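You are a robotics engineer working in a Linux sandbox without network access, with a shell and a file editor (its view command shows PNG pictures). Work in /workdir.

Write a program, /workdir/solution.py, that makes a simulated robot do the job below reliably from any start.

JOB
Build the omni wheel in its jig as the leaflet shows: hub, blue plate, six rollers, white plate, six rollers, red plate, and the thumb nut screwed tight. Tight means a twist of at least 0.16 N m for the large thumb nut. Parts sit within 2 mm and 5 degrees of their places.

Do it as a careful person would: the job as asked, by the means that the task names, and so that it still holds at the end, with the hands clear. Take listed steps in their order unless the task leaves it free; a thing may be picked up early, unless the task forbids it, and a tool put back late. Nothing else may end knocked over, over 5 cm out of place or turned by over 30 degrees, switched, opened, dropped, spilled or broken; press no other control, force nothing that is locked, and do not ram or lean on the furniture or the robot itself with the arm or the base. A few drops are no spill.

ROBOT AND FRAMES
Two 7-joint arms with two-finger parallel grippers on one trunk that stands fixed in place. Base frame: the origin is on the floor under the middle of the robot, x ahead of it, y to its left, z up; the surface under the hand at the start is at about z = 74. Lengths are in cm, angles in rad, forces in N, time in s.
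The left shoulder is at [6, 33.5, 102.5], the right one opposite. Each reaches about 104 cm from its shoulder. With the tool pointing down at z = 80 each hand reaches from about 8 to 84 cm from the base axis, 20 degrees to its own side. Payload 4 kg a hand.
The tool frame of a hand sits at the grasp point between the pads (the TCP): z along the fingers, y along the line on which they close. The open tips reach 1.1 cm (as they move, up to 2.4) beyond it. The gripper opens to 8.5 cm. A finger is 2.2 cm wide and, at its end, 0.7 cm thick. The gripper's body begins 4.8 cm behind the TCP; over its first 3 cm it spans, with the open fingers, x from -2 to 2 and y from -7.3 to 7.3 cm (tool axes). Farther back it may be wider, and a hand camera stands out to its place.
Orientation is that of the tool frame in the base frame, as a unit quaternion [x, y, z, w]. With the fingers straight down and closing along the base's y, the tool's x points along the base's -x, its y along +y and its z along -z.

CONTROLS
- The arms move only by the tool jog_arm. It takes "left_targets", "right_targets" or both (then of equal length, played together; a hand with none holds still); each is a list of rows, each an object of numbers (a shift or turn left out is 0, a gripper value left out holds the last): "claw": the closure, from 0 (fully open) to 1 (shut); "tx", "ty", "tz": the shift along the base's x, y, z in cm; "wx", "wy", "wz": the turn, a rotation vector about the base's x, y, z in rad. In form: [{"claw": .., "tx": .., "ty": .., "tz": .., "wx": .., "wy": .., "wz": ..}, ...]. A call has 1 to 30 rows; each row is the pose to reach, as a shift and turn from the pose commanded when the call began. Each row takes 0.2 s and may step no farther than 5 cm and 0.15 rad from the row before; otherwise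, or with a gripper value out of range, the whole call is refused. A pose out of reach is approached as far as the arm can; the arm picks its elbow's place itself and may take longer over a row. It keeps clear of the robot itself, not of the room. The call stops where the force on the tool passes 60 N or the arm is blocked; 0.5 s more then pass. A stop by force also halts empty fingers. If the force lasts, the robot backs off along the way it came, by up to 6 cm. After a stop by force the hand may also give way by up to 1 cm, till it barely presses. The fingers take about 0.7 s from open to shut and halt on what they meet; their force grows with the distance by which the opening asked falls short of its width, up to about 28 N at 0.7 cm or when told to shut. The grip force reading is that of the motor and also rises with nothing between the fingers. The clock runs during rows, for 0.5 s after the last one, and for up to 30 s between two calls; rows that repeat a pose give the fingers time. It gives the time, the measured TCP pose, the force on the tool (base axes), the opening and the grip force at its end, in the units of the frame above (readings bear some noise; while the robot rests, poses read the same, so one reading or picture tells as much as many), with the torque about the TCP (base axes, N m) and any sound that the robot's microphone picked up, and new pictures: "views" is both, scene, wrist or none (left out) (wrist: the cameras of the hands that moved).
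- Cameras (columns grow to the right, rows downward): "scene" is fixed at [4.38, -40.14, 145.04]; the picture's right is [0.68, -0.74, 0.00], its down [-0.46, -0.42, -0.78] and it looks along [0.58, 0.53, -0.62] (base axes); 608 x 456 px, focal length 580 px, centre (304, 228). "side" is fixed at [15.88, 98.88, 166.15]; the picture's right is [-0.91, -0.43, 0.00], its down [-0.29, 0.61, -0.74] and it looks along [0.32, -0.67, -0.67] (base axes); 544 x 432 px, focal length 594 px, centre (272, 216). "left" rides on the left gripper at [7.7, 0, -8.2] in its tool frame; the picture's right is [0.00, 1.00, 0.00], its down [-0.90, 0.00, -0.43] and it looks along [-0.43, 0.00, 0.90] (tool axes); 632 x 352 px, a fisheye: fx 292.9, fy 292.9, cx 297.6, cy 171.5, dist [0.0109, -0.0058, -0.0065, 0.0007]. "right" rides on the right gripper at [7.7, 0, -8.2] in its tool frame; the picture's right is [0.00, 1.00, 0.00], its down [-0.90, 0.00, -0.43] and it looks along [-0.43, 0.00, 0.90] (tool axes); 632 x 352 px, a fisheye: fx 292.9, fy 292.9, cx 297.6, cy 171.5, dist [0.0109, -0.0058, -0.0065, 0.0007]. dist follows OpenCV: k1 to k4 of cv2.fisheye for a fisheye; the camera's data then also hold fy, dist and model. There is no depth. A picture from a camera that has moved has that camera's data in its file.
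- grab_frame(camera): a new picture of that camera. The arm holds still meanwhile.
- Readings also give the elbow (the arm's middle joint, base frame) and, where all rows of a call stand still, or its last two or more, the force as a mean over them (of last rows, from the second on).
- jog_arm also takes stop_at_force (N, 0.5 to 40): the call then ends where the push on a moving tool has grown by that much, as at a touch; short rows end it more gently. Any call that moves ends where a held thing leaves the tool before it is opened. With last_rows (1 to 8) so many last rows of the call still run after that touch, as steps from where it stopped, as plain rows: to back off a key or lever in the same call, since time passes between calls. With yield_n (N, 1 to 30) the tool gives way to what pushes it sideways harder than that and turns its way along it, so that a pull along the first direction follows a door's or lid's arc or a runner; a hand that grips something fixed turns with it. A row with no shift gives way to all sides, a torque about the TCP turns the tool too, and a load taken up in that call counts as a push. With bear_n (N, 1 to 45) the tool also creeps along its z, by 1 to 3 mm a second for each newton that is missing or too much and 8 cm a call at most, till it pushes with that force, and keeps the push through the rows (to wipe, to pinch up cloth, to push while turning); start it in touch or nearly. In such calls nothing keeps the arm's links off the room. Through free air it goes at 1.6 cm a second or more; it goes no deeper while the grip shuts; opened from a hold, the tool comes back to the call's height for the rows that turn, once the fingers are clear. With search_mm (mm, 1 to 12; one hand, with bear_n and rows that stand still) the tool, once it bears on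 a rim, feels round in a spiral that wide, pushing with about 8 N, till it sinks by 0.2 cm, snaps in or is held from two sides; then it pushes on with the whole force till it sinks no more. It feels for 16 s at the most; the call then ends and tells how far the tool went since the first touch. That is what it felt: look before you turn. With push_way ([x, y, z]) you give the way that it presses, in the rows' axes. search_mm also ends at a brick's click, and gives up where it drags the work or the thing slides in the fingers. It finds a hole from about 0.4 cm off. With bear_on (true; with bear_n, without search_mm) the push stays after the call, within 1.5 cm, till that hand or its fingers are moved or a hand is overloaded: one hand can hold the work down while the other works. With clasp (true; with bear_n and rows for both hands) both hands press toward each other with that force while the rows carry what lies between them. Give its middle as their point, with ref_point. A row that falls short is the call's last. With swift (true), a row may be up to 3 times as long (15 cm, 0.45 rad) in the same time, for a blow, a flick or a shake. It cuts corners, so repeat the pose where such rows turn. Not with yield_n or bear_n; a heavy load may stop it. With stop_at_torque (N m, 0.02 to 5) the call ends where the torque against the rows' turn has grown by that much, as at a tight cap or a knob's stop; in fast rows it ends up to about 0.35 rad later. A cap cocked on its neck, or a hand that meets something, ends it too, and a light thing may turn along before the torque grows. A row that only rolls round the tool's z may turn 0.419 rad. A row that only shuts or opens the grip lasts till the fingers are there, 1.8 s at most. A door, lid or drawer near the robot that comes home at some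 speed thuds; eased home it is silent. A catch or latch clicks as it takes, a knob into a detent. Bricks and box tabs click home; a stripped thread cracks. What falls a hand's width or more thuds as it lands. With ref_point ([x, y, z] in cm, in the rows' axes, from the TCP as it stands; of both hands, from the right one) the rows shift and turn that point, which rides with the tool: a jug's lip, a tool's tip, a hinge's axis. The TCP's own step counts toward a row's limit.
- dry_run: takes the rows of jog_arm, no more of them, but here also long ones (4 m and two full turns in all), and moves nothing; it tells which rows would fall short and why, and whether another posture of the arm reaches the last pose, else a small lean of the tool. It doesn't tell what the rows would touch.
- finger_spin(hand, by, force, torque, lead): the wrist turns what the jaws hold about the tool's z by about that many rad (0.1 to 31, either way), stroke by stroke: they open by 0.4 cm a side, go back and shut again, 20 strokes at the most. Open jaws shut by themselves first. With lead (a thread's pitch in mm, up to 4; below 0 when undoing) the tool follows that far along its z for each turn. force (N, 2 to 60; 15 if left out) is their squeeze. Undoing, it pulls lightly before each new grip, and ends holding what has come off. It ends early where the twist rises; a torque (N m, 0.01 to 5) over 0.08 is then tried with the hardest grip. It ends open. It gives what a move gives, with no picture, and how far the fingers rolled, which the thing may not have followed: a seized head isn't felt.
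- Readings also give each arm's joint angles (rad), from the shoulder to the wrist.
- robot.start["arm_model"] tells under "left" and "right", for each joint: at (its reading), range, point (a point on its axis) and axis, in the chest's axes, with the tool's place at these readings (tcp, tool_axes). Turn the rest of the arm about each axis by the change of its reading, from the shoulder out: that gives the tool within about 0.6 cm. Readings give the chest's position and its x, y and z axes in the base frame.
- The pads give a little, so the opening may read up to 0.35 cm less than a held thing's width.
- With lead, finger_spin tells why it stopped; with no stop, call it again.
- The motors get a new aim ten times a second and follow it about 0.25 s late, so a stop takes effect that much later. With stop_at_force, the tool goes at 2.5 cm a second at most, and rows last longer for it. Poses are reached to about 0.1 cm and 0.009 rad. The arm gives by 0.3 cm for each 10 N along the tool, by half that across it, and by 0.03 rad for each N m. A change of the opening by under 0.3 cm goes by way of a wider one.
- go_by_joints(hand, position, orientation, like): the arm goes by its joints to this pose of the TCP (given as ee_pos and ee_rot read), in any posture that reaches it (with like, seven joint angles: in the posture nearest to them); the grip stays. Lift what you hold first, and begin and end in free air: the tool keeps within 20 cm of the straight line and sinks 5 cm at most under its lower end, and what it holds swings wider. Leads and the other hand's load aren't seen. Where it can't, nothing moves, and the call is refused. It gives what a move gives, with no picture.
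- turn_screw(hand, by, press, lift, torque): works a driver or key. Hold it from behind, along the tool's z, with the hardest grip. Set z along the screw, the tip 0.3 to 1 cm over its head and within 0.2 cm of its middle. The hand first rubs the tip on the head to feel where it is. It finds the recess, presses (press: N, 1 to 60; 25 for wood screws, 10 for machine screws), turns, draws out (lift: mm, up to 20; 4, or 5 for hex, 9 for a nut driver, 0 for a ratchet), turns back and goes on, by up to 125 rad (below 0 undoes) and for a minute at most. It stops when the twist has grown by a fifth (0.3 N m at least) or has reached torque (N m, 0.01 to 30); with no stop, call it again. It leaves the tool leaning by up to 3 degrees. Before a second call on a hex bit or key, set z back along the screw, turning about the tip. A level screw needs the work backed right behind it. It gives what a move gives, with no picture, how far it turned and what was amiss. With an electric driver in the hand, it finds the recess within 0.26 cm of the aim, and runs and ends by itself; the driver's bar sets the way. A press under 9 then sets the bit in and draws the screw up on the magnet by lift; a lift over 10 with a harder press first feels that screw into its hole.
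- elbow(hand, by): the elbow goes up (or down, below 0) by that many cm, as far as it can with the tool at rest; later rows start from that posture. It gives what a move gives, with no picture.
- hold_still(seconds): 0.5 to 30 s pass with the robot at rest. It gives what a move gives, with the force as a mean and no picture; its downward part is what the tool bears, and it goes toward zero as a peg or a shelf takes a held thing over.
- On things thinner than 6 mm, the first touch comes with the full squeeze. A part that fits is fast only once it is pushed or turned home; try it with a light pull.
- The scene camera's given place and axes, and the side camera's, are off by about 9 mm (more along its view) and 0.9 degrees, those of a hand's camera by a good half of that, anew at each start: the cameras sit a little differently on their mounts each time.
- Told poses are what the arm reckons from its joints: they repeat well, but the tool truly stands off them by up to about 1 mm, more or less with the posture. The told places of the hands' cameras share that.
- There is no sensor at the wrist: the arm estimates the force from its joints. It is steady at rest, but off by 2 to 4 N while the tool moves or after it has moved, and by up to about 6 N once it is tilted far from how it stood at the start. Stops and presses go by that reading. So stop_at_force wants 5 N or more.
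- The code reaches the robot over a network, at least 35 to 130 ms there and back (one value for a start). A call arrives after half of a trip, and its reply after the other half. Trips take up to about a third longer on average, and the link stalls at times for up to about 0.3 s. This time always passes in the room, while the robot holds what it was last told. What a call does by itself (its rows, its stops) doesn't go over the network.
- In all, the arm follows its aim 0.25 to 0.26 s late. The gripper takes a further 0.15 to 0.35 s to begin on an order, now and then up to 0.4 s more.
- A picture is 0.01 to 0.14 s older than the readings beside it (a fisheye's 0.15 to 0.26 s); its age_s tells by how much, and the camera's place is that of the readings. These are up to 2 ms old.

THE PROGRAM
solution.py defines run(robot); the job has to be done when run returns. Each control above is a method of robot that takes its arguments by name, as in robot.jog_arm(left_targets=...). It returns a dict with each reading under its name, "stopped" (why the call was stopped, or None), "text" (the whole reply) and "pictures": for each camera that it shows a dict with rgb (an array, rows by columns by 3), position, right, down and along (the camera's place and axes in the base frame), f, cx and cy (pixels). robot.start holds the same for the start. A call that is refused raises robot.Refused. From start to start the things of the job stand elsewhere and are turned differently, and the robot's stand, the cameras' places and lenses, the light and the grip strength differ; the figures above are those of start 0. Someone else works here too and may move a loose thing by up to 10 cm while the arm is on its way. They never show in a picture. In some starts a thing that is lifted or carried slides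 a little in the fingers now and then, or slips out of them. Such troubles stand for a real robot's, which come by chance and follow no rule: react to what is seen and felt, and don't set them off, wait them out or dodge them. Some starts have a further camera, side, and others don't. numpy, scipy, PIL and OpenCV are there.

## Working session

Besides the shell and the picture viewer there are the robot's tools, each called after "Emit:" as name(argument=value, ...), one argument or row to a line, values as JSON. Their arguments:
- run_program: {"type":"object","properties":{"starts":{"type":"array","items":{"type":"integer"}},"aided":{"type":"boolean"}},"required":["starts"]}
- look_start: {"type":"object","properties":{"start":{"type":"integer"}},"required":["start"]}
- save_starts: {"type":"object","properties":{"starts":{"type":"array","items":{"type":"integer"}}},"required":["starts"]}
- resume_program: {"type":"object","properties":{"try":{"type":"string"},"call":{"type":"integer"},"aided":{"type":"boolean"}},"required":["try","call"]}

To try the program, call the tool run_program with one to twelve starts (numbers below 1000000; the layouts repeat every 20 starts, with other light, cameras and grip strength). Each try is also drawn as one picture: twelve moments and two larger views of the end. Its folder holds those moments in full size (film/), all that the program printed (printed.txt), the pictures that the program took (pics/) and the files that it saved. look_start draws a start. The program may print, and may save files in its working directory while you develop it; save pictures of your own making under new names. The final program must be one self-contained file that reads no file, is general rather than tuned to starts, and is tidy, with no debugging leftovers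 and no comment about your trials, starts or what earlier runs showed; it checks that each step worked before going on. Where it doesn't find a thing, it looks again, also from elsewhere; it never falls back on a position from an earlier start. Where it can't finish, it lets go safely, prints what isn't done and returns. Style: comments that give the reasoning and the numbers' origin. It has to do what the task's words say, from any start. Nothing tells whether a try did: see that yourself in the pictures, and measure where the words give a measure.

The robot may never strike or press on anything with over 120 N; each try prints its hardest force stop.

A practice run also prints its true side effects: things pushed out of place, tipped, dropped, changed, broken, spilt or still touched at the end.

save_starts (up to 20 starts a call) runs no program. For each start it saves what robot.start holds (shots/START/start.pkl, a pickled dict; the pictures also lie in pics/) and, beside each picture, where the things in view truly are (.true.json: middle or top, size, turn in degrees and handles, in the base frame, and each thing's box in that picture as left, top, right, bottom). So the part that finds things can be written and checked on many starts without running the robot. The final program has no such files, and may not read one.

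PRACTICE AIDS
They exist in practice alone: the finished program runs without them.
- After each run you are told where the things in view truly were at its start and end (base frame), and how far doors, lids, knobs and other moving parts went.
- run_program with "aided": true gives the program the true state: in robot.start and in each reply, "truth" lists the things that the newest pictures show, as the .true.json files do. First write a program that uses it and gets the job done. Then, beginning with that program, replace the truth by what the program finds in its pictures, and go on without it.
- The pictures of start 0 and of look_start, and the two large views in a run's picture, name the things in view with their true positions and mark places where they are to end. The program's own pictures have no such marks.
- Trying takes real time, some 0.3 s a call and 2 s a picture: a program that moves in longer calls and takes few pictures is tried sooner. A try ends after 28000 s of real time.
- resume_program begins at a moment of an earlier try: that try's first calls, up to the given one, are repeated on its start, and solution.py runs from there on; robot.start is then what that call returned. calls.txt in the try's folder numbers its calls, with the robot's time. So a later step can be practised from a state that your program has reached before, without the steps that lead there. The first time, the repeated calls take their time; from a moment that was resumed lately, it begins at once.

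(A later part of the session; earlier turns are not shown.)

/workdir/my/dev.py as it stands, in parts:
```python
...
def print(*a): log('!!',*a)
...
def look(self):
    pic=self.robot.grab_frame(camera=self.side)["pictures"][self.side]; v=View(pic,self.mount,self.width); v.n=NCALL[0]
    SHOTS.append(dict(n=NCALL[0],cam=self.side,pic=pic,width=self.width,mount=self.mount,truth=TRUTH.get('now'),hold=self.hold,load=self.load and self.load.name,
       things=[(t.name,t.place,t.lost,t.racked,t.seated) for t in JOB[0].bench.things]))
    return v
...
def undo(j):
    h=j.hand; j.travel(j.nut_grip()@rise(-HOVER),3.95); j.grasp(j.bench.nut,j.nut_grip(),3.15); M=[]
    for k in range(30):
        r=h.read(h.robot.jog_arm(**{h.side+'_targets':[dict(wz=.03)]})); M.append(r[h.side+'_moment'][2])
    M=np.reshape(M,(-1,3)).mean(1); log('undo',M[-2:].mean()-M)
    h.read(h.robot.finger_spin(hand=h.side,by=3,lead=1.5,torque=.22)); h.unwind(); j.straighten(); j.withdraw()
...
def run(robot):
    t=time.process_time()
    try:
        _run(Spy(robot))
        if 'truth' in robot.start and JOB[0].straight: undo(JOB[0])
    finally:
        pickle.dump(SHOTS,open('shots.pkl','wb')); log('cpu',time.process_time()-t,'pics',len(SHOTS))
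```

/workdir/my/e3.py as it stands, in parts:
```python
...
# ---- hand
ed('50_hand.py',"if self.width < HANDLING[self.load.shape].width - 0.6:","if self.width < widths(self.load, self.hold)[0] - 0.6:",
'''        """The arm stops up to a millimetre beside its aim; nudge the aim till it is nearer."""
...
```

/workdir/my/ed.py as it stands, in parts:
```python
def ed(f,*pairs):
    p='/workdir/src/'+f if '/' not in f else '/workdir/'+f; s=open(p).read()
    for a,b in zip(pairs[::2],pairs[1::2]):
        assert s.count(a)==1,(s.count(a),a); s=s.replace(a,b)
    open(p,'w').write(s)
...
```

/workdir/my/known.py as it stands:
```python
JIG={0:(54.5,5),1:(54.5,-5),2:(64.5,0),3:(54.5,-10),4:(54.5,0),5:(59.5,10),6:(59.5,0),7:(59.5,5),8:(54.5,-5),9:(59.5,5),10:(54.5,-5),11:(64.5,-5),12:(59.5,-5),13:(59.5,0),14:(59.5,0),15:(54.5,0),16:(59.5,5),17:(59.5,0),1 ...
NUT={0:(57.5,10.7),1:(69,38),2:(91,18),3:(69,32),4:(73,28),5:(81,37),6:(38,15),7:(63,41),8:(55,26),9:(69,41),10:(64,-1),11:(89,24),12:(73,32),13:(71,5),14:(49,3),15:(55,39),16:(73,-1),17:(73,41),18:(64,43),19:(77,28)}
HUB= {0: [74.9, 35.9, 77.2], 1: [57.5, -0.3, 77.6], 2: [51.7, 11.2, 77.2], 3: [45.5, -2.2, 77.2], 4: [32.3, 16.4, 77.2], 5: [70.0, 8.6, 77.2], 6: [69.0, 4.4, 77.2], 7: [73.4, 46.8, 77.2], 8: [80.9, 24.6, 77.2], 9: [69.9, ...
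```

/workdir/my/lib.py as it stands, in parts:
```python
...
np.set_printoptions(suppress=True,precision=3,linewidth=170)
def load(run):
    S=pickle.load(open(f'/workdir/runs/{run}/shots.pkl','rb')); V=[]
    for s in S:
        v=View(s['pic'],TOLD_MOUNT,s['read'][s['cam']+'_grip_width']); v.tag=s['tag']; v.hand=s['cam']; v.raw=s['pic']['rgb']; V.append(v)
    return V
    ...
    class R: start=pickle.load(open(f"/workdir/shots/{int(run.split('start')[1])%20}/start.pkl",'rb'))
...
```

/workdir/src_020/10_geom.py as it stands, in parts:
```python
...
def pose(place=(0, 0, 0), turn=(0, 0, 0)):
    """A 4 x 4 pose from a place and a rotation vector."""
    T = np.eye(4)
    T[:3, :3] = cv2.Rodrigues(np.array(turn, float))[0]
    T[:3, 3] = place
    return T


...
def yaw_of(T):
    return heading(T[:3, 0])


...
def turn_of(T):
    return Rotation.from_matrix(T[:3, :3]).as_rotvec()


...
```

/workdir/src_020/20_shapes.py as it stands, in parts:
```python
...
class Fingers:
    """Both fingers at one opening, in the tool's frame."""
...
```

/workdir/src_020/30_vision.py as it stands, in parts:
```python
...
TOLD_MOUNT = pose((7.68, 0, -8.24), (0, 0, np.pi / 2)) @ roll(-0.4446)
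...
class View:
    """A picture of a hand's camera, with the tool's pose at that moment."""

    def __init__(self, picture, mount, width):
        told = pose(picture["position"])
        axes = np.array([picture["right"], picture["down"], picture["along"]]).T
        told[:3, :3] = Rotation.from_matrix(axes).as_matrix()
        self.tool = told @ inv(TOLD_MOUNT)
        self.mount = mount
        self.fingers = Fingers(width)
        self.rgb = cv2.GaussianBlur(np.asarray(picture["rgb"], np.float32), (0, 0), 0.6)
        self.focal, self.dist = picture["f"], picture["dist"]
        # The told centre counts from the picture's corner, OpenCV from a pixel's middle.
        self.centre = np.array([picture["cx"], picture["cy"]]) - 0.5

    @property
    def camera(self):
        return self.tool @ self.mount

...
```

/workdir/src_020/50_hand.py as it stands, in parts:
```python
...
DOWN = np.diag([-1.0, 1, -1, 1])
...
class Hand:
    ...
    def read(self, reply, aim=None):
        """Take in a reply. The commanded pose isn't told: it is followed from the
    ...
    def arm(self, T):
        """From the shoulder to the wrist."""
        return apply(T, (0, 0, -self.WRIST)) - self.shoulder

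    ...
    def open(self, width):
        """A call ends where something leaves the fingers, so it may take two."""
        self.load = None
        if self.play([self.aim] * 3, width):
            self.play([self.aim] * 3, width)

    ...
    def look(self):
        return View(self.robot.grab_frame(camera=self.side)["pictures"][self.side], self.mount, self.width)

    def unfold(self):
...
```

View /workdir/my/a.png

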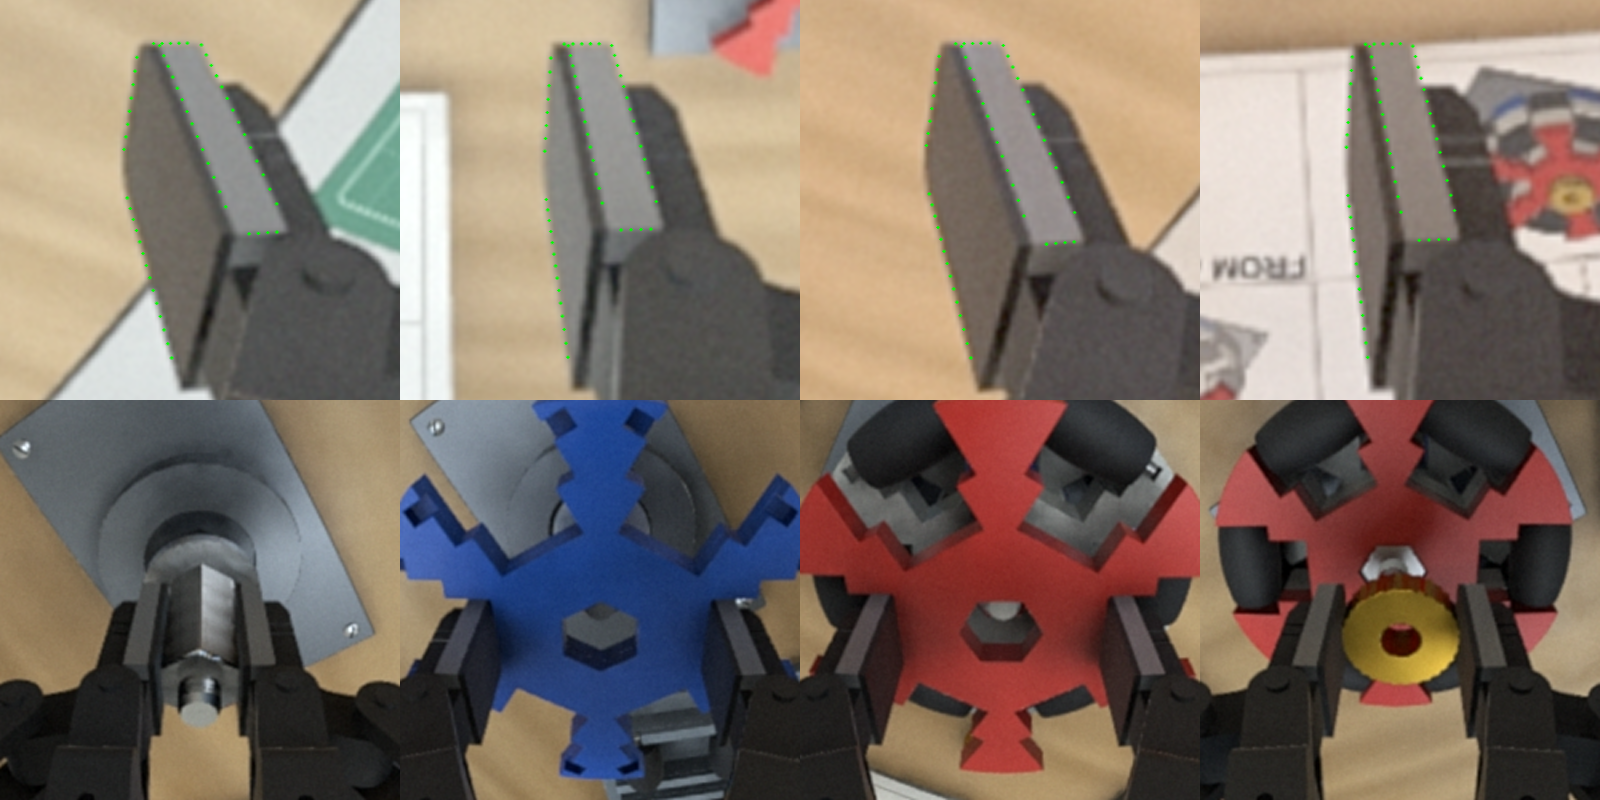

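Emit:
save_starts(
  starts=[100,101,102,103,104,105,106,107,108,109,110,111,112,113,114,115,116,117,118,119],
)

```text
shots/100: start.pkl, pics/000_scene.true.json, pics/000_right.true.json, pics/000_left.true.json, pics/000_side.true.json
shots/101: start.pkl, pics/000_scene.true.json, pics/000_right.true.json, pics/000_left.true.json, pics/000_side.true.json
shots/102: start.pkl, pics/000_scene.true.json, pics/000_right.true.json, pics/000_left.true.json, pics/000_side.true.json
shots/103: start.pkl, pics/000_scene.true.json, pics/000_right.true.json, pics/000_left.true.json, pics/000_side.true.json
shots/104: start.pkl, pics/000_scene.true.json, pics/000_right.true.json, pics/000_left.true.json, pics/000_side.true.json
shots/105: start.pkl, pics/000_scene.true.json, pics/000_right.true.json, pics/000_left.true.json, pics/000_side.true.json
shots/106: start.pkl, pics/000_scene.true.json, pics/000_right.true.json, pics/000_left.true.json, pics/000_side.true.json
shots/107: start.pkl, pics/000_scene.true.json, pics/000_right.true.json, pics/000_left.true.json, pics/000_side.true.json
shots/108: start.pkl, pics/000_scene.true.json, pics/000_right.true.json, pics/000_left.true.json, pics/000_side.true.json
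shots/109: start.pkl, pics/000_scene.true.json, pics/000_right.true.json, pics/000_left.true.json, pics/000_side.true.json
shots/110: start.pkl, pics/000_scene.true.json, pics/000_right.true.json, pics/000_left.true.json, pics/000_side.true.json
shots/111: start.pkl, pics/000_scene.true.json, pics/000_right.true.json, pics/000_left.true.json, pics/000_side.true.json
shots/112: start.pkl, pics/000_scene.true.json, pics/000_right.true.json, pics/000_left.true.json, pics/000_side.true.json
shots/113: start.pkl, pics/000_scene.true.json, pics/000_right.true.json, pics/000_left.true.json, pics/000_side.true.json
shots/114: start.pkl, pics/000_scene.true.json, pics/000_right.true.json, pics/000_left.true.json, pics/000_side.true.json
shots/115: start.pkl, pics/000_scene.true.json, pics/000_right.true.json, pics/000_left.true.json, pics/000_side.true.json
shots/116: start.pkl, pics/000_scene.true.json, pics/000_right.true.json, pics/000_left.true.json, pics/000_side.true.json
shots/117: start.pkl, pics/000_scene.true.json, pics/000_right.true.json, pics/000_left.true.json, pics/000_side.true.json
shots/118: start.pkl, pics/000_scene.true.json, pics/000_right.true.json, pics/000_left.true.json, pics/000_side.true.json
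shots/119: start.pkl, pics/000_scene.true.json, pics/000_right.true.json, pics/000_left.true.json, pics/000_side.true.json
```

```bash
cd /workdir && cat > my/k4.py <<'E'
from lib import *
for k in list(range(0,20,3))+list(range(100,120)):
    s=pickle.load(open(f'/workdir/shots/{k}/start.pkl','rb')); o=[]
    for h in ('left','right'):
        v=View(s['pictures'][h],TOLD_MOUNT,8.5); T=pose(s[h+'_ee_pos'],Rotation.from_quat(s[h+'_ee_rot']).as_rotvec())
        d=inv(T)@v.tool; o.append(f'{(10*d[:3,3]).round(1)} {np.degrees(turn_of(d)).round(2)}')
    print(k,*o,sep='   ')
print({a:b for a,b in s['pictures']['left'].items() if a!='rgb'},s['left_ee_pos'],s['left_ee_rot'])
E
cd my; python k4.py
```

```text
0   [ 0.8  0.4 -0. ] [ 0.03 -0.01 -0.06]   [0.1 0.2 0.1] [-0.04  0.03 -0.08]
3   [-0.6  0.   0.1] [ 0.02 -0.02  0.08]   [-0.2 -0.4  0.2] [0.06 0.01 0.06]
6   [-0.4 -0.1 -0. ] [0.11 0.02 0.01]   [ 0.  -0.5 -0.1] [0.04 0.1  0.02]
9   [ 0.2 -0.4 -0. ] [-0.1  -0.08 -0.13]   [ 0.5  0.2 -0.2] [-0.02 -0.02 -0.13]
12   [ 0.3 -0.2  0.2] [ 0.06  0.06 -0.1 ]   [0.7 0.  0. ] [ 0.03  0.07 -0.07]
15   [-0.1 -0.3 -0.1] [ 0.08  0.06 -0.01]   [-0.1 -0.5  0.1] [ 0.02  0.1  -0.04]
18   [-0.6  0.5 -0.2] [ 0.06 -0.02 -0.04]   [ 0.  -0.2 -0.1] [ 0.01  0.06 -0.04]
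100   [0.8 0.4 0.1] [-0.02  0.01 -0.05]   [0.3 0.5 0.2] [-0.09  0.01 -0.02]
101   [-0.  0. -0.] [ 0.11 -0.08  0.07]   [-0.5  0.1 -0.2] [ 0.1  -0.09 -0.  ]
102   [ 0.2 -0.2 -0.1] [-0.03  0.01 -0.06]   [ 0.4 -0.  -0.2] [-0.07  0.03 -0.01]
103   [-0.2 -0.   0.2] [-0.02 -0.01  0.02]   [-0.1 -0.2 -0.1] [-0.02 -0.01 -0.1 ]
104   [-0.5  0.1 -0.2] [-0.01 -0.05  0.02]   [-0.2 -0.1  0.1] [-0.07 -0.04  0.01]
105   [ 0.8  0.4 -0.1] [0.   0.13 0.03]   [ 0.4  0.4 -0.1] [-0.02  0.08  0.02]
106   [ 0.  -0.7  0.1] [ 0.04 -0.08  0.1 ]   [ 0.5 -0.3  0.2] [ 0.03 -0.03  0.06]
107   [ 0.1  0.4 -0.1] [0.03 0.04 0.01]   [-0.3  0.1 -0.2] [0.01 0.04 0.  ]
108   [-0.1 -0.4  0. ] [-0.03  0.01  0.06]   [ 0.3 -0.3  0.3] [0.01 0.07 0.09]
109   [-0.1  0.2  0.1] [-0.07  0.02 -0.04]   [-0.  -0.2  0.1] [-0.01 -0.03 -0.01]
110   [-0.2 -0.3 -0.1] [-0.13  0.04  0.12]   [-0.1 -0.1 -0.3] [-0.13 -0.01  0.1 ]
111   [ 0.  -0.5  0. ] [-0.03  0.02 -0.13]   [ 0.5 -0.1 -0. ] [ 0.01  0.04 -0.08]
112   [ 0.3 -0.6 -0.4] [ 0.07 -0.13  0.02]   [ 0.4 -0.3 -0. ] [ 0.14 -0.17  0.08]
113   [ 1.5 -0.7  0.3] [-0.   0.   0.1]   [ 0.5 -0.2 -0.1] [0.02 0.02 0.08]
114   [ 0.3 -0.3  0.1] [ 0.05  0.02 -0.05]   [ 0.5 -0.4 -0.1] [ 0.   -0.    0.01]
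115   [-0.2 -0.2 -0.2] [-0.03  0.07  0.05]   [ 0.3 -0.4 -0.1] [-0.1   0.05  0.05]
116   [ 0.1  0.4 -0.5] [ 0.03 -0.04 -0.05]   [-0.3 -0.2  0.1] [-0.    0.02  0.05]
117   [ 0.4 -0.1 -0.4] [ 0.06 -0.12  0.03]   [ 0.4  0.1 -0. ] [ 0.   -0.06  0.01]
118   [ 0.8 -0.3  0.5] [-0.02  0.01  0.03]   [-0.  -0.3 -0. ] [-0.04 -0.01  0.04]
119   [-0.2 -0.4 -0.3] [ 0.1  -0.06 -0.03]   [-0.1 -0.4  0.7] [ 0.06  0.02 -0.03]
{'position': array([ 29.82,   3.16, 109.94]), 'right': array([-0.003,  1.   , -0.002]), 'down': array([0.902, 0.003, 0.431]), 'along': array([ 0.431, -0.   , -0.902]), 'f': 292.9, 'cx': 297.6, 'cy': 171.5, 'fy': 292.9, 'dist': array([ 0.011, -0.006, -0.006,  0.001]), 'model': 'fisheye', 'age_s': 0.207} [37.49, 3.21, 101.68] [-0.001, 1.0, 0.0, 0.0]
```

```bash
cd /workdir && cat > my/k5.py <<'E'
import sys
from lib import *
for run in sorted(glob.glob('/workdir/runs/021_*'))+sorted(glob.glob('/workdir/runs/013_*')):
    S=pickle.load(open(run+'/shots.pkl','rb')); R={'left':[],'right':[]}
    for s in S:
        if not s['load']: continue
        place=[t[1] for t in s['things'] if t[0]==s['load']][0]; T=place@inv(s['hold']); v=View(s['pic'],TOLD_MOUNT,8)
        d=inv(T)@v.tool; R[s['cam']].append([yaw_of(T@DOWN),*(10*d[:3,3]),*np.degrees(turn_of(d)),*(10*(v.tool-T)[:3,3])])
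    for h,r in R.items():
        r=np.array(r)
        if len(r)>1: print(run[-8:],h[0],len(r),'tool',r[:,1:4].mean(0).round(1),r[:,1:4].std(0).round(2),'deg',r[:,4:7].mean(0).round(2),r[:,4:7].std(0).round(2),'world sd',r[:,7:].std(0).round(2))
        if '113' in run: print(r.round(2))
E
cd my; python k5.py; grep -n "grab_frame" -r /workdir/my/e*.py | head -3
```

```text
start105 l 9 tool [-0.3  0.1 -0.2] [0.34 0.38 0.15] deg [-0.03 -0.05  0.05] [0.07 0.08 0.03] world sd [0.13 0.18 0.15]
start105 r 8 tool [ 0.3 -0.1  0.1] [0.21 0.27 0.07] deg [ 0.07 -0.03  0.07] [0.08 0.07 0.04] world sd [0.12 0.17 0.07]
start107 l 5 tool [ 0.1  0.4 -0.1] [0.25 0.27 0.18] deg [-0.    0.   -0.07] [0.02 0.04 0.02] world sd [0.11 0.15 0.18]
start107 r 12 tool [ 0.3  0.2 -0. ] [0.19 0.23 0.14] deg [ 0.01 -0.03  0.  ] [0.06 0.06 0.03] world sd [0.15 0.17 0.14]
start109 l 5 tool [-0.   0.1 -0. ] [0.21 0.22 0.17] deg [-0.02 -0.02 -0.03] [0.03 0.03 0.04] world sd [0.17 0.12 0.18]
start109 r 12 tool [-0.1  0.3  0.1] [0.22 0.28 0.14] deg [ 0.02 -0.   -0.03] [0.04 0.04 0.05] world sd [0.16 0.21 0.14]
start113 l 5 tool [1.6 0.  0.5] [0.28 0.33 0.13] deg [-0.02 -0.01  0.09] [0.05 0.05 0.06] world sd [1.08 1.07 0.13]
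[[ 1.05  1.96 -0.08  0.68 -0.08 -0.03  0.13 -0.9  -1.74 -0.67]
 [-2.09  1.31  0.26  0.51  0.07 -0.    0.04  0.88  1.   -0.51]
 [-2.62  1.28  0.25  0.26 -0.02 -0.07  0.17  1.23  0.43 -0.26]
 [ 0.52  1.56 -0.54  0.51 -0.02  0.08 -0.01 -1.09 -1.24 -0.51]
 [ 2.61  1.88  0.36  0.51 -0.04 -0.03  0.11  1.44 -1.26 -0.51]]
start113 r 12 tool [-0.  -0.4 -0.1] [0.29 0.2  0.15] deg [ 0.03 -0.02  0.09] [0.04 0.03 0.04] world sd [0.17 0.13 0.15]
[[-1.05  0.2  -0.61 -0.16  0.03  0.01  0.07 -0.63 -0.13  0.16]
 [-1.05 -0.07 -0.5  -0.05  0.07  0.01  0.06 -0.4  -0.31  0.05]
 [-2.09 -0.48 -0.48  0.05 -0.01 -0.04  0.13 -0.66 -0.18 -0.05]
 [-2.09 -0.06 -0.4  -0.14  0.03 -0.08  0.05 -0.38  0.15  0.13]
 [-0.    0.37 -0.24 -0.02  0.01  0.03  0.15 -0.37 -0.24  0.02]
 [-3.13 -0.17 -0.03 -0.46 -0.06 -0.01  0.04 -0.17  0.02  0.46]
 [-1.57  0.02 -0.68 -0.3   0.   -0.01  0.09 -0.68  0.02  0.3 ]
 [-1.57 -0.15 -0.65  0.05  0.07 -0.03  0.08 -0.65 -0.15 -0.06]
 [-2.62 -0.17 -0.15 -0.2   0.01 -0.04  0.13 -0.22  0.04  0.2 ]
 [-2.62 -0.56 -0.18 -0.17  0.06 -0.06  0.13 -0.57 -0.13  0.17]
 [-0.52  0.22 -0.37  0.09  0.03 -0.01  0.08 -0.37 -0.21 -0.09]
 [-0.53  0.38 -0.26 -0.14  0.07 -0.03  0.11 -0.47 -0.04  0.14]]
start114 l 5 tool [ 0.4 -0.  -0. ] [0.3  0.29 0.14] deg [-0.01  0.02 -0.  ] [0.02 0.05 0.02] world sd [0.14 0.07 0.14]
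start114 r 12 tool [ 0.2 -0.3 -0. ] [0.26 0.16 0.17] deg [ 0.02 -0.02 -0.  ] [0.04 0.03 0.06] world sd [0.2  0.19 0.17]
start117 l 5 tool [ 0.3  0.  -0.3] [0.33 0.16 0.12] deg [ 0.02 -0.07  0.06] [0.02 0.08 0.03] world sd [0.06 0.13 0.12]
start117 r 12 tool [ 0.2 -0.1 -0.1] [0.22 0.2  0.24] deg [-0.06 -0.01 -0.  ] [0.06 0.07 0.04] world sd [0.16 0.17 0.24]
_start60 l 5 tool [ 0.5 -0.1  0. ] [0.06 0.43 0.17] deg [ 0.06  0.   -0.03] [0.07 0.08 0.04] world sd [0.16 0.18 0.17]
_start60 r 12 tool [ 0.  -0.2 -0.1] [0.18 0.17 0.22] deg [-0.01 -0.09 -0.02] [0.08 0.05 0.04] world sd [0.16 0.1  0.22]
_start61 l 5 tool [-0.  -0.1 -0.2] [0.33 0.27 0.08] deg [ 0.01  0.04 -0.11] [0.09 0.11 0.04] world sd [0.23 0.14 0.08]
_start61 r 12 tool [-0.  -0.1  0. ] [0.2  0.21 0.12] deg [ 0.08 -0.   -0.08] [0.05 0.08 0.04] world sd [0.15 0.15 0.12]
_start62 l 6 tool [-0.2  0.1 -0.1] [0.27 0.43 0.18] deg [-0.01 -0.07 -0.03] [0.07 0.04 0.02] world sd [0.18 0.13 0.18]
_start62 r 13 tool [ 0.4  0.2 -0. ] [0.21 0.25 0.15] deg [-0.02  0.02 -0.06] [0.05 0.05 0.04] world sd [0.16 0.18 0.14]
_start65 l 11 tool [ 0.4 -0.2  0. ] [0.38 0.33 0.09] deg [ 0.04  0.02 -0.01] [0.04 0.07 0.05] world sd [0.12 0.12 0.09]
_start65 r 8 tool [-0.2  0.1 -0. ] [0.29 0.27 0.2 ] deg [-0.04 -0.03  0.  ] [0.06 0.06 0.04] world sd [0.26 0.1  0.2 ]
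_start66 l 4 tool [-0.4  0.4 -0.2] [0.14 0.12 0.09] deg [-0.01 -0.08 -0.02] [0.03 0.03 0.04] world sd [0.07 0.1  0.09]
_start66 r 13 tool [ 0.1  0.3 -0. ] [0.25 0.18 0.17] deg [-0.02  0.01 -0.01] [0.04 0.04 0.05] world sd [0.17 0.09 0.18]
_start67 l 5 tool [ 0.2  0.1 -0. ] [0.25 0.16 0.21] deg [ 0.02 -0.04  0.01] [0.05 0.04 0.04] world sd [0.17 0.08 0.21]
_start67 r 12 tool [ 0.2 -0.   0.2] [0.18 0.2  0.15] deg [ 0.01 -0.01  0.04] [0.05 0.03 0.04] world sd [0.1  0.13 0.15]
_start68 l 5 tool [-0.2  0.2  0. ] [0.21 0.38 0.11] deg [-0.04  0.06 -0.1 ] [0.06 0.11 0.02] world sd [0.13 0.16 0.13]
_start68 r 12 tool [-0.1  0.1 -0. ] [0.14 0.15 0.12] deg [ 0.1  -0.01 -0.06] [0.07 0.09 0.06] world sd [0.1  0.11 0.12]
_start69 l 5 tool [ 0.2 -0.3 -0.3] [0.27 0.56 0.19] deg [ 0.07  0.01 -0.04] [0.03 0.02 0.03] world sd [0.15 0.17 0.19]
_start69 r 12 tool [-0.1 -0.2 -0.2] [0.25 0.23 0.18] deg [-0.   -0.06  0.01] [0.05 0.05 0.03] world sd [0.11 0.08 0.18]
_start75 l 5 tool [ 0.2 -0.3  0. ] [0.25 0.35 0.31] deg [0.02 0.04 0.05] [0.05 0.08 0.05] world sd [0.15 0.15 0.31]
_start75 r 12 tool [ 0.1 -0.3  0.1] [0.4  0.19 0.11] deg [ 0.06 -0.    0.03] [0.08 0.07 0.05] world sd [0.18 0.16 0.11]
_start77 l 5 tool [-0.2 -0.2  0.2] [0.21 0.09 0.17] deg [ 0.05 -0.04 -0.02] [0.09 0.07 0.06] world sd [0.08 0.08 0.17]
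_start77 r 12 tool [-0.1  0.2  0.3] [0.23 0.28 0.15] deg [-0.04 -0.06 -0.02] [0.08 0.07 0.03] world sd [0.17 0.16 0.15]
_start78 l 5 tool [-0.2 -0.1  0.1] [0.39 0.16 0.18] deg [-0.02 -0.01  0.03] [0.04 0.05 0.05] world sd [0.13 0.12 0.18]
_start78 r 12 tool [-0.1 -0.1  0.1] [0.16 0.23 0.21] deg [ 0.01 -0.01  0.04] [0.05 0.06 0.05] world sd [0.15 0.12 0.21]
_start79 l 3 tool [ 0.  -0.   0.1] [0.08 0.15 0.01] deg [-0.01 -0.06  0.  ] [0.05 0.04 0.01] world sd [0.11 0.07 0.01]
_start79 r 15 tool [0.1 0.1 0.2] [0.18 0.2  0.19] deg [0.01 0.01 0.04] [0.04 0.04 0.05] world sd [0.17 0.2  0.19]
```

```bash
cd /workdir/my && cat ed.py; grep -n "View(" *.py | cut -c1-140 | grep -E "^(mock|dev|lib|s3|stress)"; python - <<'E'
from ed import *
ed('30_vision.py','''    """A picture of a hand's camera, with the tool's pose at that moment."""

    def __init__(self, picture, mount, width):
        told = pose(picture["position"])
        axes = np.array([picture["right"], picture["down"], picture["along"]]).T
        told[:3, :3] = Rotation.from_matrix(axes).as_matrix()
        self.tool = told @ inv(TOLD_MOUNT)
        self.mount = mount
        self.fingers = Fingers(width)
''','''    """A picture of a hand's camera. It is placed by the reading of the tool's pose
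    rather than by the camera's told place, since that reading also steers the arm."""

    def __init__(self, picture, tool, mount, width):
        self.tool, self.mount, self.fingers = tool, mount, Fingers(width)
''')
ed('50_hand.py','''        return View(self.robot.grab_frame(camera=self.side)["pictures"][self.side], self.mount, self.width)
''','''        picture = self.robot.grab_frame(camera=self.side)["pictures"][self.side]
        return View(picture, self.tool, self.mount, self.width)
''')
s=open('dev.py').read()
s=s.replace("v=View(pic,self.mount,self.width)","v=View(pic,self.tool,self.mount,self.width)").replace("pic=pic,width","pic=pic,tool=self.tool,width")
s=s.replace("if 'truth' in robot.start and JOB[0].straight: undo(JOB[0])","pass")
open('dev.py','w').write(s)
s=open('lib.py').read()
s=s.replace("def load(run):","""def told_tool(p):
    T=pose(p['position']); T[:3,:3]=Rotation.from_matrix(np.array([p['right'],p['down'],p['along']]).T).as_matrix(); return T@inv(TOLD_MOUNT)
def load(run):""").replace("View(s['pic'],","View(s['pic'],s.get('tool',told_tool(s['pic'])),")
open('lib.py','w').write(s)
E
grep -n TOLD_MOUNT ../src/*.py; cat sm.sh; cat st.py; ./build.sh my/dev.py
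```

```text
def ed(f,*pairs):
    p='/workdir/src/'+f if '/' not in f else '/workdir/'+f; s=open(p).read()
    for a,b in zip(pairs[::2],pairs[1::2]):
        assert s.count(a)==1,(s.count(a),a); s=s.replace(a,b)
    open(p,'w').write(s)
def between(f,a,b,new):
    p='/workdir/src/'+f if '/' not in f else '/workdir/'+f; s=open(p).read(); i=s.index(a); j=s.index(b,i+1) if b else len(s)
    open(p,'w').write(s[:i]+new+s[j:])
dev.py:26:    pic=self.robot.grab_frame(camera=self.side)["pictures"][self.side]; v=View(pic,self.mount,self.width); v.n=NCALL[0]
lib.py:7:        v=View(s['pic'],TOLD_MOUNT,s['read'][s['cam']+'_grip_width']); v.tag=s['tag']; v.hand=s['cam']; v.raw=s['pic']['rgb']; V.ap
lib.py:29:        v=View(s['pic'],M[s['cam']],s['width']); v.hand=s['cam']; v.raw=s['pic']['rgb']; v.truth=s['truth']; v.things=s['things'];
../src/30_vision.py:4:TOLD_MOUNT = pose((7.68, 0, -8.24), (0, 0, np.pi / 2)) @ roll(-0.4446)
../src/30_vision.py:172:                points = apply(inv(TOLD_MOUNT), view.fingers.silhouette(grow)[::2, :3])
../src/30_vision.py:174:        rough = TOLD_MOUNT @ pose(shifts[np.argmax(score)])
../src/50_hand.py:35:        self.mount, self.mount_share = TOLD_MOUNT, 0.0
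python st.py $1 | sed 's/roller /r/g; s/DROP:rol | [0-9]*!r[0-9]*: slip | [0-9]*/D/g; s/spot:rol//g; s/it is not where it was/notthere/g; s/no hand can get at it/nohand/g; s/the grip missed/missed/g; s/the left too/srch/g; s/ | / /g' | cut -c1-900
import sys,re,glob,numpy as np
run=sys.argv[1]; A={}
def add(k,v): A.setdefault(k,[]).append(float(v))
for d in sorted(glob.glob(f'/workdir/runs/{run}_start*'),key=lambda d:int(d.split('start')[1])):
    L=open(d+'/log.txt').read().split('\n'); out=[]; begun=False; cur=''
    for l in L:
        w=l.split()
        if len(w)<2: continue
        n=w[0][1:-1]
        if w[1]=='==': begun=True; cur=w[2][2:5]
        m=re.search(r' (\d\.\d\d|0) ',l)
        if w[1]=='spot_fallen' or w[1]=='spot' and 'False' in l: out.append(f"{n}spot:{w[2][:3]}{'-' if 'False' in l else '+'}{m and m[1]}")
        if w[1]=='refine':
            add('refine '+w[2][:3],m[1])
            if float(m[1])<.56: out.append(f'{n}ref:{w[2][:3]}{m[1]}')
        if w[1]=='held':
            add('held '+cur,w[2]); add('base '+cur,w[-1])
            if float(w[2])<.56: out.append(f'{n}held:{cur}{w[2]}')
        if w[1] in ('DROP','SKEW'): out.append(f'{n}{w[1]}:{w[2][:3]}')
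        if w[1]=='check': add('check '+cur,m[1])
        if w[1]=='insert':
            add('ins '+cur,w[3].strip('()').split(',')[2])
            if w[2]=='False': out.append(f'{n}ins-{cur}')
        if w[1]=='!!' and not(out and out[-1].endswith(' '.join(w[2:])[:60])): out.append('OK' if 'is built' in l else f"{n}!{' '.join(w[2:])[:60]}")
        if w[1]=='>' and not re.search('FORCE$|finger_spin',l): out.append(f"{n}>{cur}:{' '.join(w[3:])[:int(sys.argv[2]) if sys.argv[2:] else 12]}")
    print(d.split('start')[1]+':',re.sub(r'it slipped out of the fingers','slip',' | '.join(out)).replace('it does not show in its seat','unseated')[:1100])
print('; '.join(f'{k} {min(v):.2f}/{np.median(v):.2f}/{max(v):.2f}' for k,v in sorted(A.items())))
1866 solution.py
```

Emit:
save_starts(
  starts=[300,301,302,303,304,305,306,307,308,309,310,311,312,313,314,315,316,317,318,319],
)

```text
shots/300: start.pkl, pics/000_scene.true.json, pics/000_right.true.json, pics/000_left.true.json, pics/000_side.true.json
shots/301: start.pkl, pics/000_scene.true.json, pics/000_right.true.json, pics/000_left.true.json, pics/000_side.true.json
shots/302: start.pkl, pics/000_scene.true.json, pics/000_right.true.json, pics/000_left.true.json, pics/000_side.true.json
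shots/303: start.pkl, pics/000_scene.true.json, pics/000_right.true.json, pics/000_left.true.json, pics/000_side.true.json
shots/304: start.pkl, pics/000_scene.true.json, pics/000_right.true.json, pics/000_left.true.json, pics/000_side.true.json
shots/305: start.pkl, pics/000_scene.true.json, pics/000_right.true.json, pics/000_left.true.json, pics/000_side.true.json
shots/306: start.pkl, pics/000_scene.true.json, pics/000_right.true.json, pics/000_left.true.json, pics/000_side.true.json
shots/307: start.pkl, pics/000_scene.true.json, pics/000_right.true.json, pics/000_left.true.json, pics/000_side.true.json
shots/308: start.pkl, pics/000_scene.true.json, pics/000_right.true.json, pics/000_left.true.json, pics/000_side.true.json
shots/309: start.pkl, pics/000_scene.true.json, pics/000_right.true.json, pics/000_left.true.json, pics/000_side.true.json
shots/310: start.pkl, pics/000_scene.true.json, pics/000_right.true.json, pics/000_left.true.json, pics/000_side.true.json
shots/311: start.pkl, pics/000_scene.true.json, pics/000_right.true.json, pics/000_left.true.json, pics/000_side.true.json
shots/312: start.pkl, pics/000_scene.true.json, pics/000_right.true.json, pics/000_left.true.json, pics/000_side.true.json
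shots/313: start.pkl, pics/000_scene.true.json, pics/000_right.true.json, pics/000_left.true.json, pics/000_side.true.json
shots/314: start.pkl, pics/000_scene.true.json, pics/000_right.true.json, pics/000_left.true.json, pics/000_side.true.json
shots/315: start.pkl, pics/000_scene.true.json, pics/000_right.true.json, pics/000_left.true.json, pics/000_side.true.json
shots/316: start.pkl, pics/000_scene.true.json, pics/000_right.true.json, pics/000_left.true.json, pics/000_side.true.json
shots/317: start.pkl, pics/000_scene.true.json, pics/000_right.true.json, pics/000_left.true.json, pics/000_side.true.json
shots/318: start.pkl, pics/000_scene.true.json, pics/000_right.true.json, pics/000_left.true.json, pics/000_side.true.json
shots/319: start.pkl, pics/000_scene.true.json, pics/000_right.true.json, pics/000_left.true.json, pics/000_side.true.json
```

```bash
cd /workdir && cat > my/k4.py <<'E'
from lib import *
import os
n=0
for k in sorted(map(int,os.listdir('/workdir/shots'))):
    s=pickle.load(open(f'/workdir/shots/{k}/start.pkl','rb'))
    for h in ('left','right'):
        T=pose(s[h+'_ee_pos'],Rotation.from_quat(s[h+'_ee_rot']).as_rotvec()); p=s['pictures'][h]
        d=inv(T)@told_tool(p); n+=1
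        if norm(d[:3,3])>0.09 or p['f']!=p['fy']: print(k,h,(10*d[:3,3]).round(1),np.degrees(turn_of(d)).round(2),p['f'],p['fy'],p['rgb'].shape)
print(n)
E
cd my; python k4.py; python mock.py 2>&1 | tail -5
```

```text
0 left [ 0.8  0.4 -0. ] [ 0.03 -0.01 -0.06] 292.9 292.9 (352, 632, 3)
16 right [-1.   0.   2.9] [-0.04 -0.04  0.05] 292.9 292.9 (352, 632, 3)
100 left [0.8 0.4 0.1] [-0.02  0.01 -0.05] 292.9 292.9 (352, 632, 3)
113 left [ 1.5 -0.7  0.3] [-0.   0.   0.1] 292.9 292.9 (352, 632, 3)
118 left [ 0.8 -0.3  0.5] [-0.02  0.01  0.03] 292.9 292.9 (352, 632, 3)
300 left [-0.5  0.7 -0.3] [-0.03 -0.02 -0.03] 292.9 292.9 (352, 632, 3)
317 left [0.8 0.6 0. ] [ 0.03 -0.05 -0.06] 292.9 292.9 (352, 632, 3)
120
15 509s calls187 pics68 cpu15
16 528s calls196 pics70 cpu17 roller 1:l0 roller 2:l0 thumb nut:l11 aside11/t0
17 511s calls187 pics68 cpu16
18 532s calls196 pics70 cpu17 thumb nut:l20 aside23/t0
19 507s calls187 pics67 cpu15 hub:r0 blue plate:r0
```

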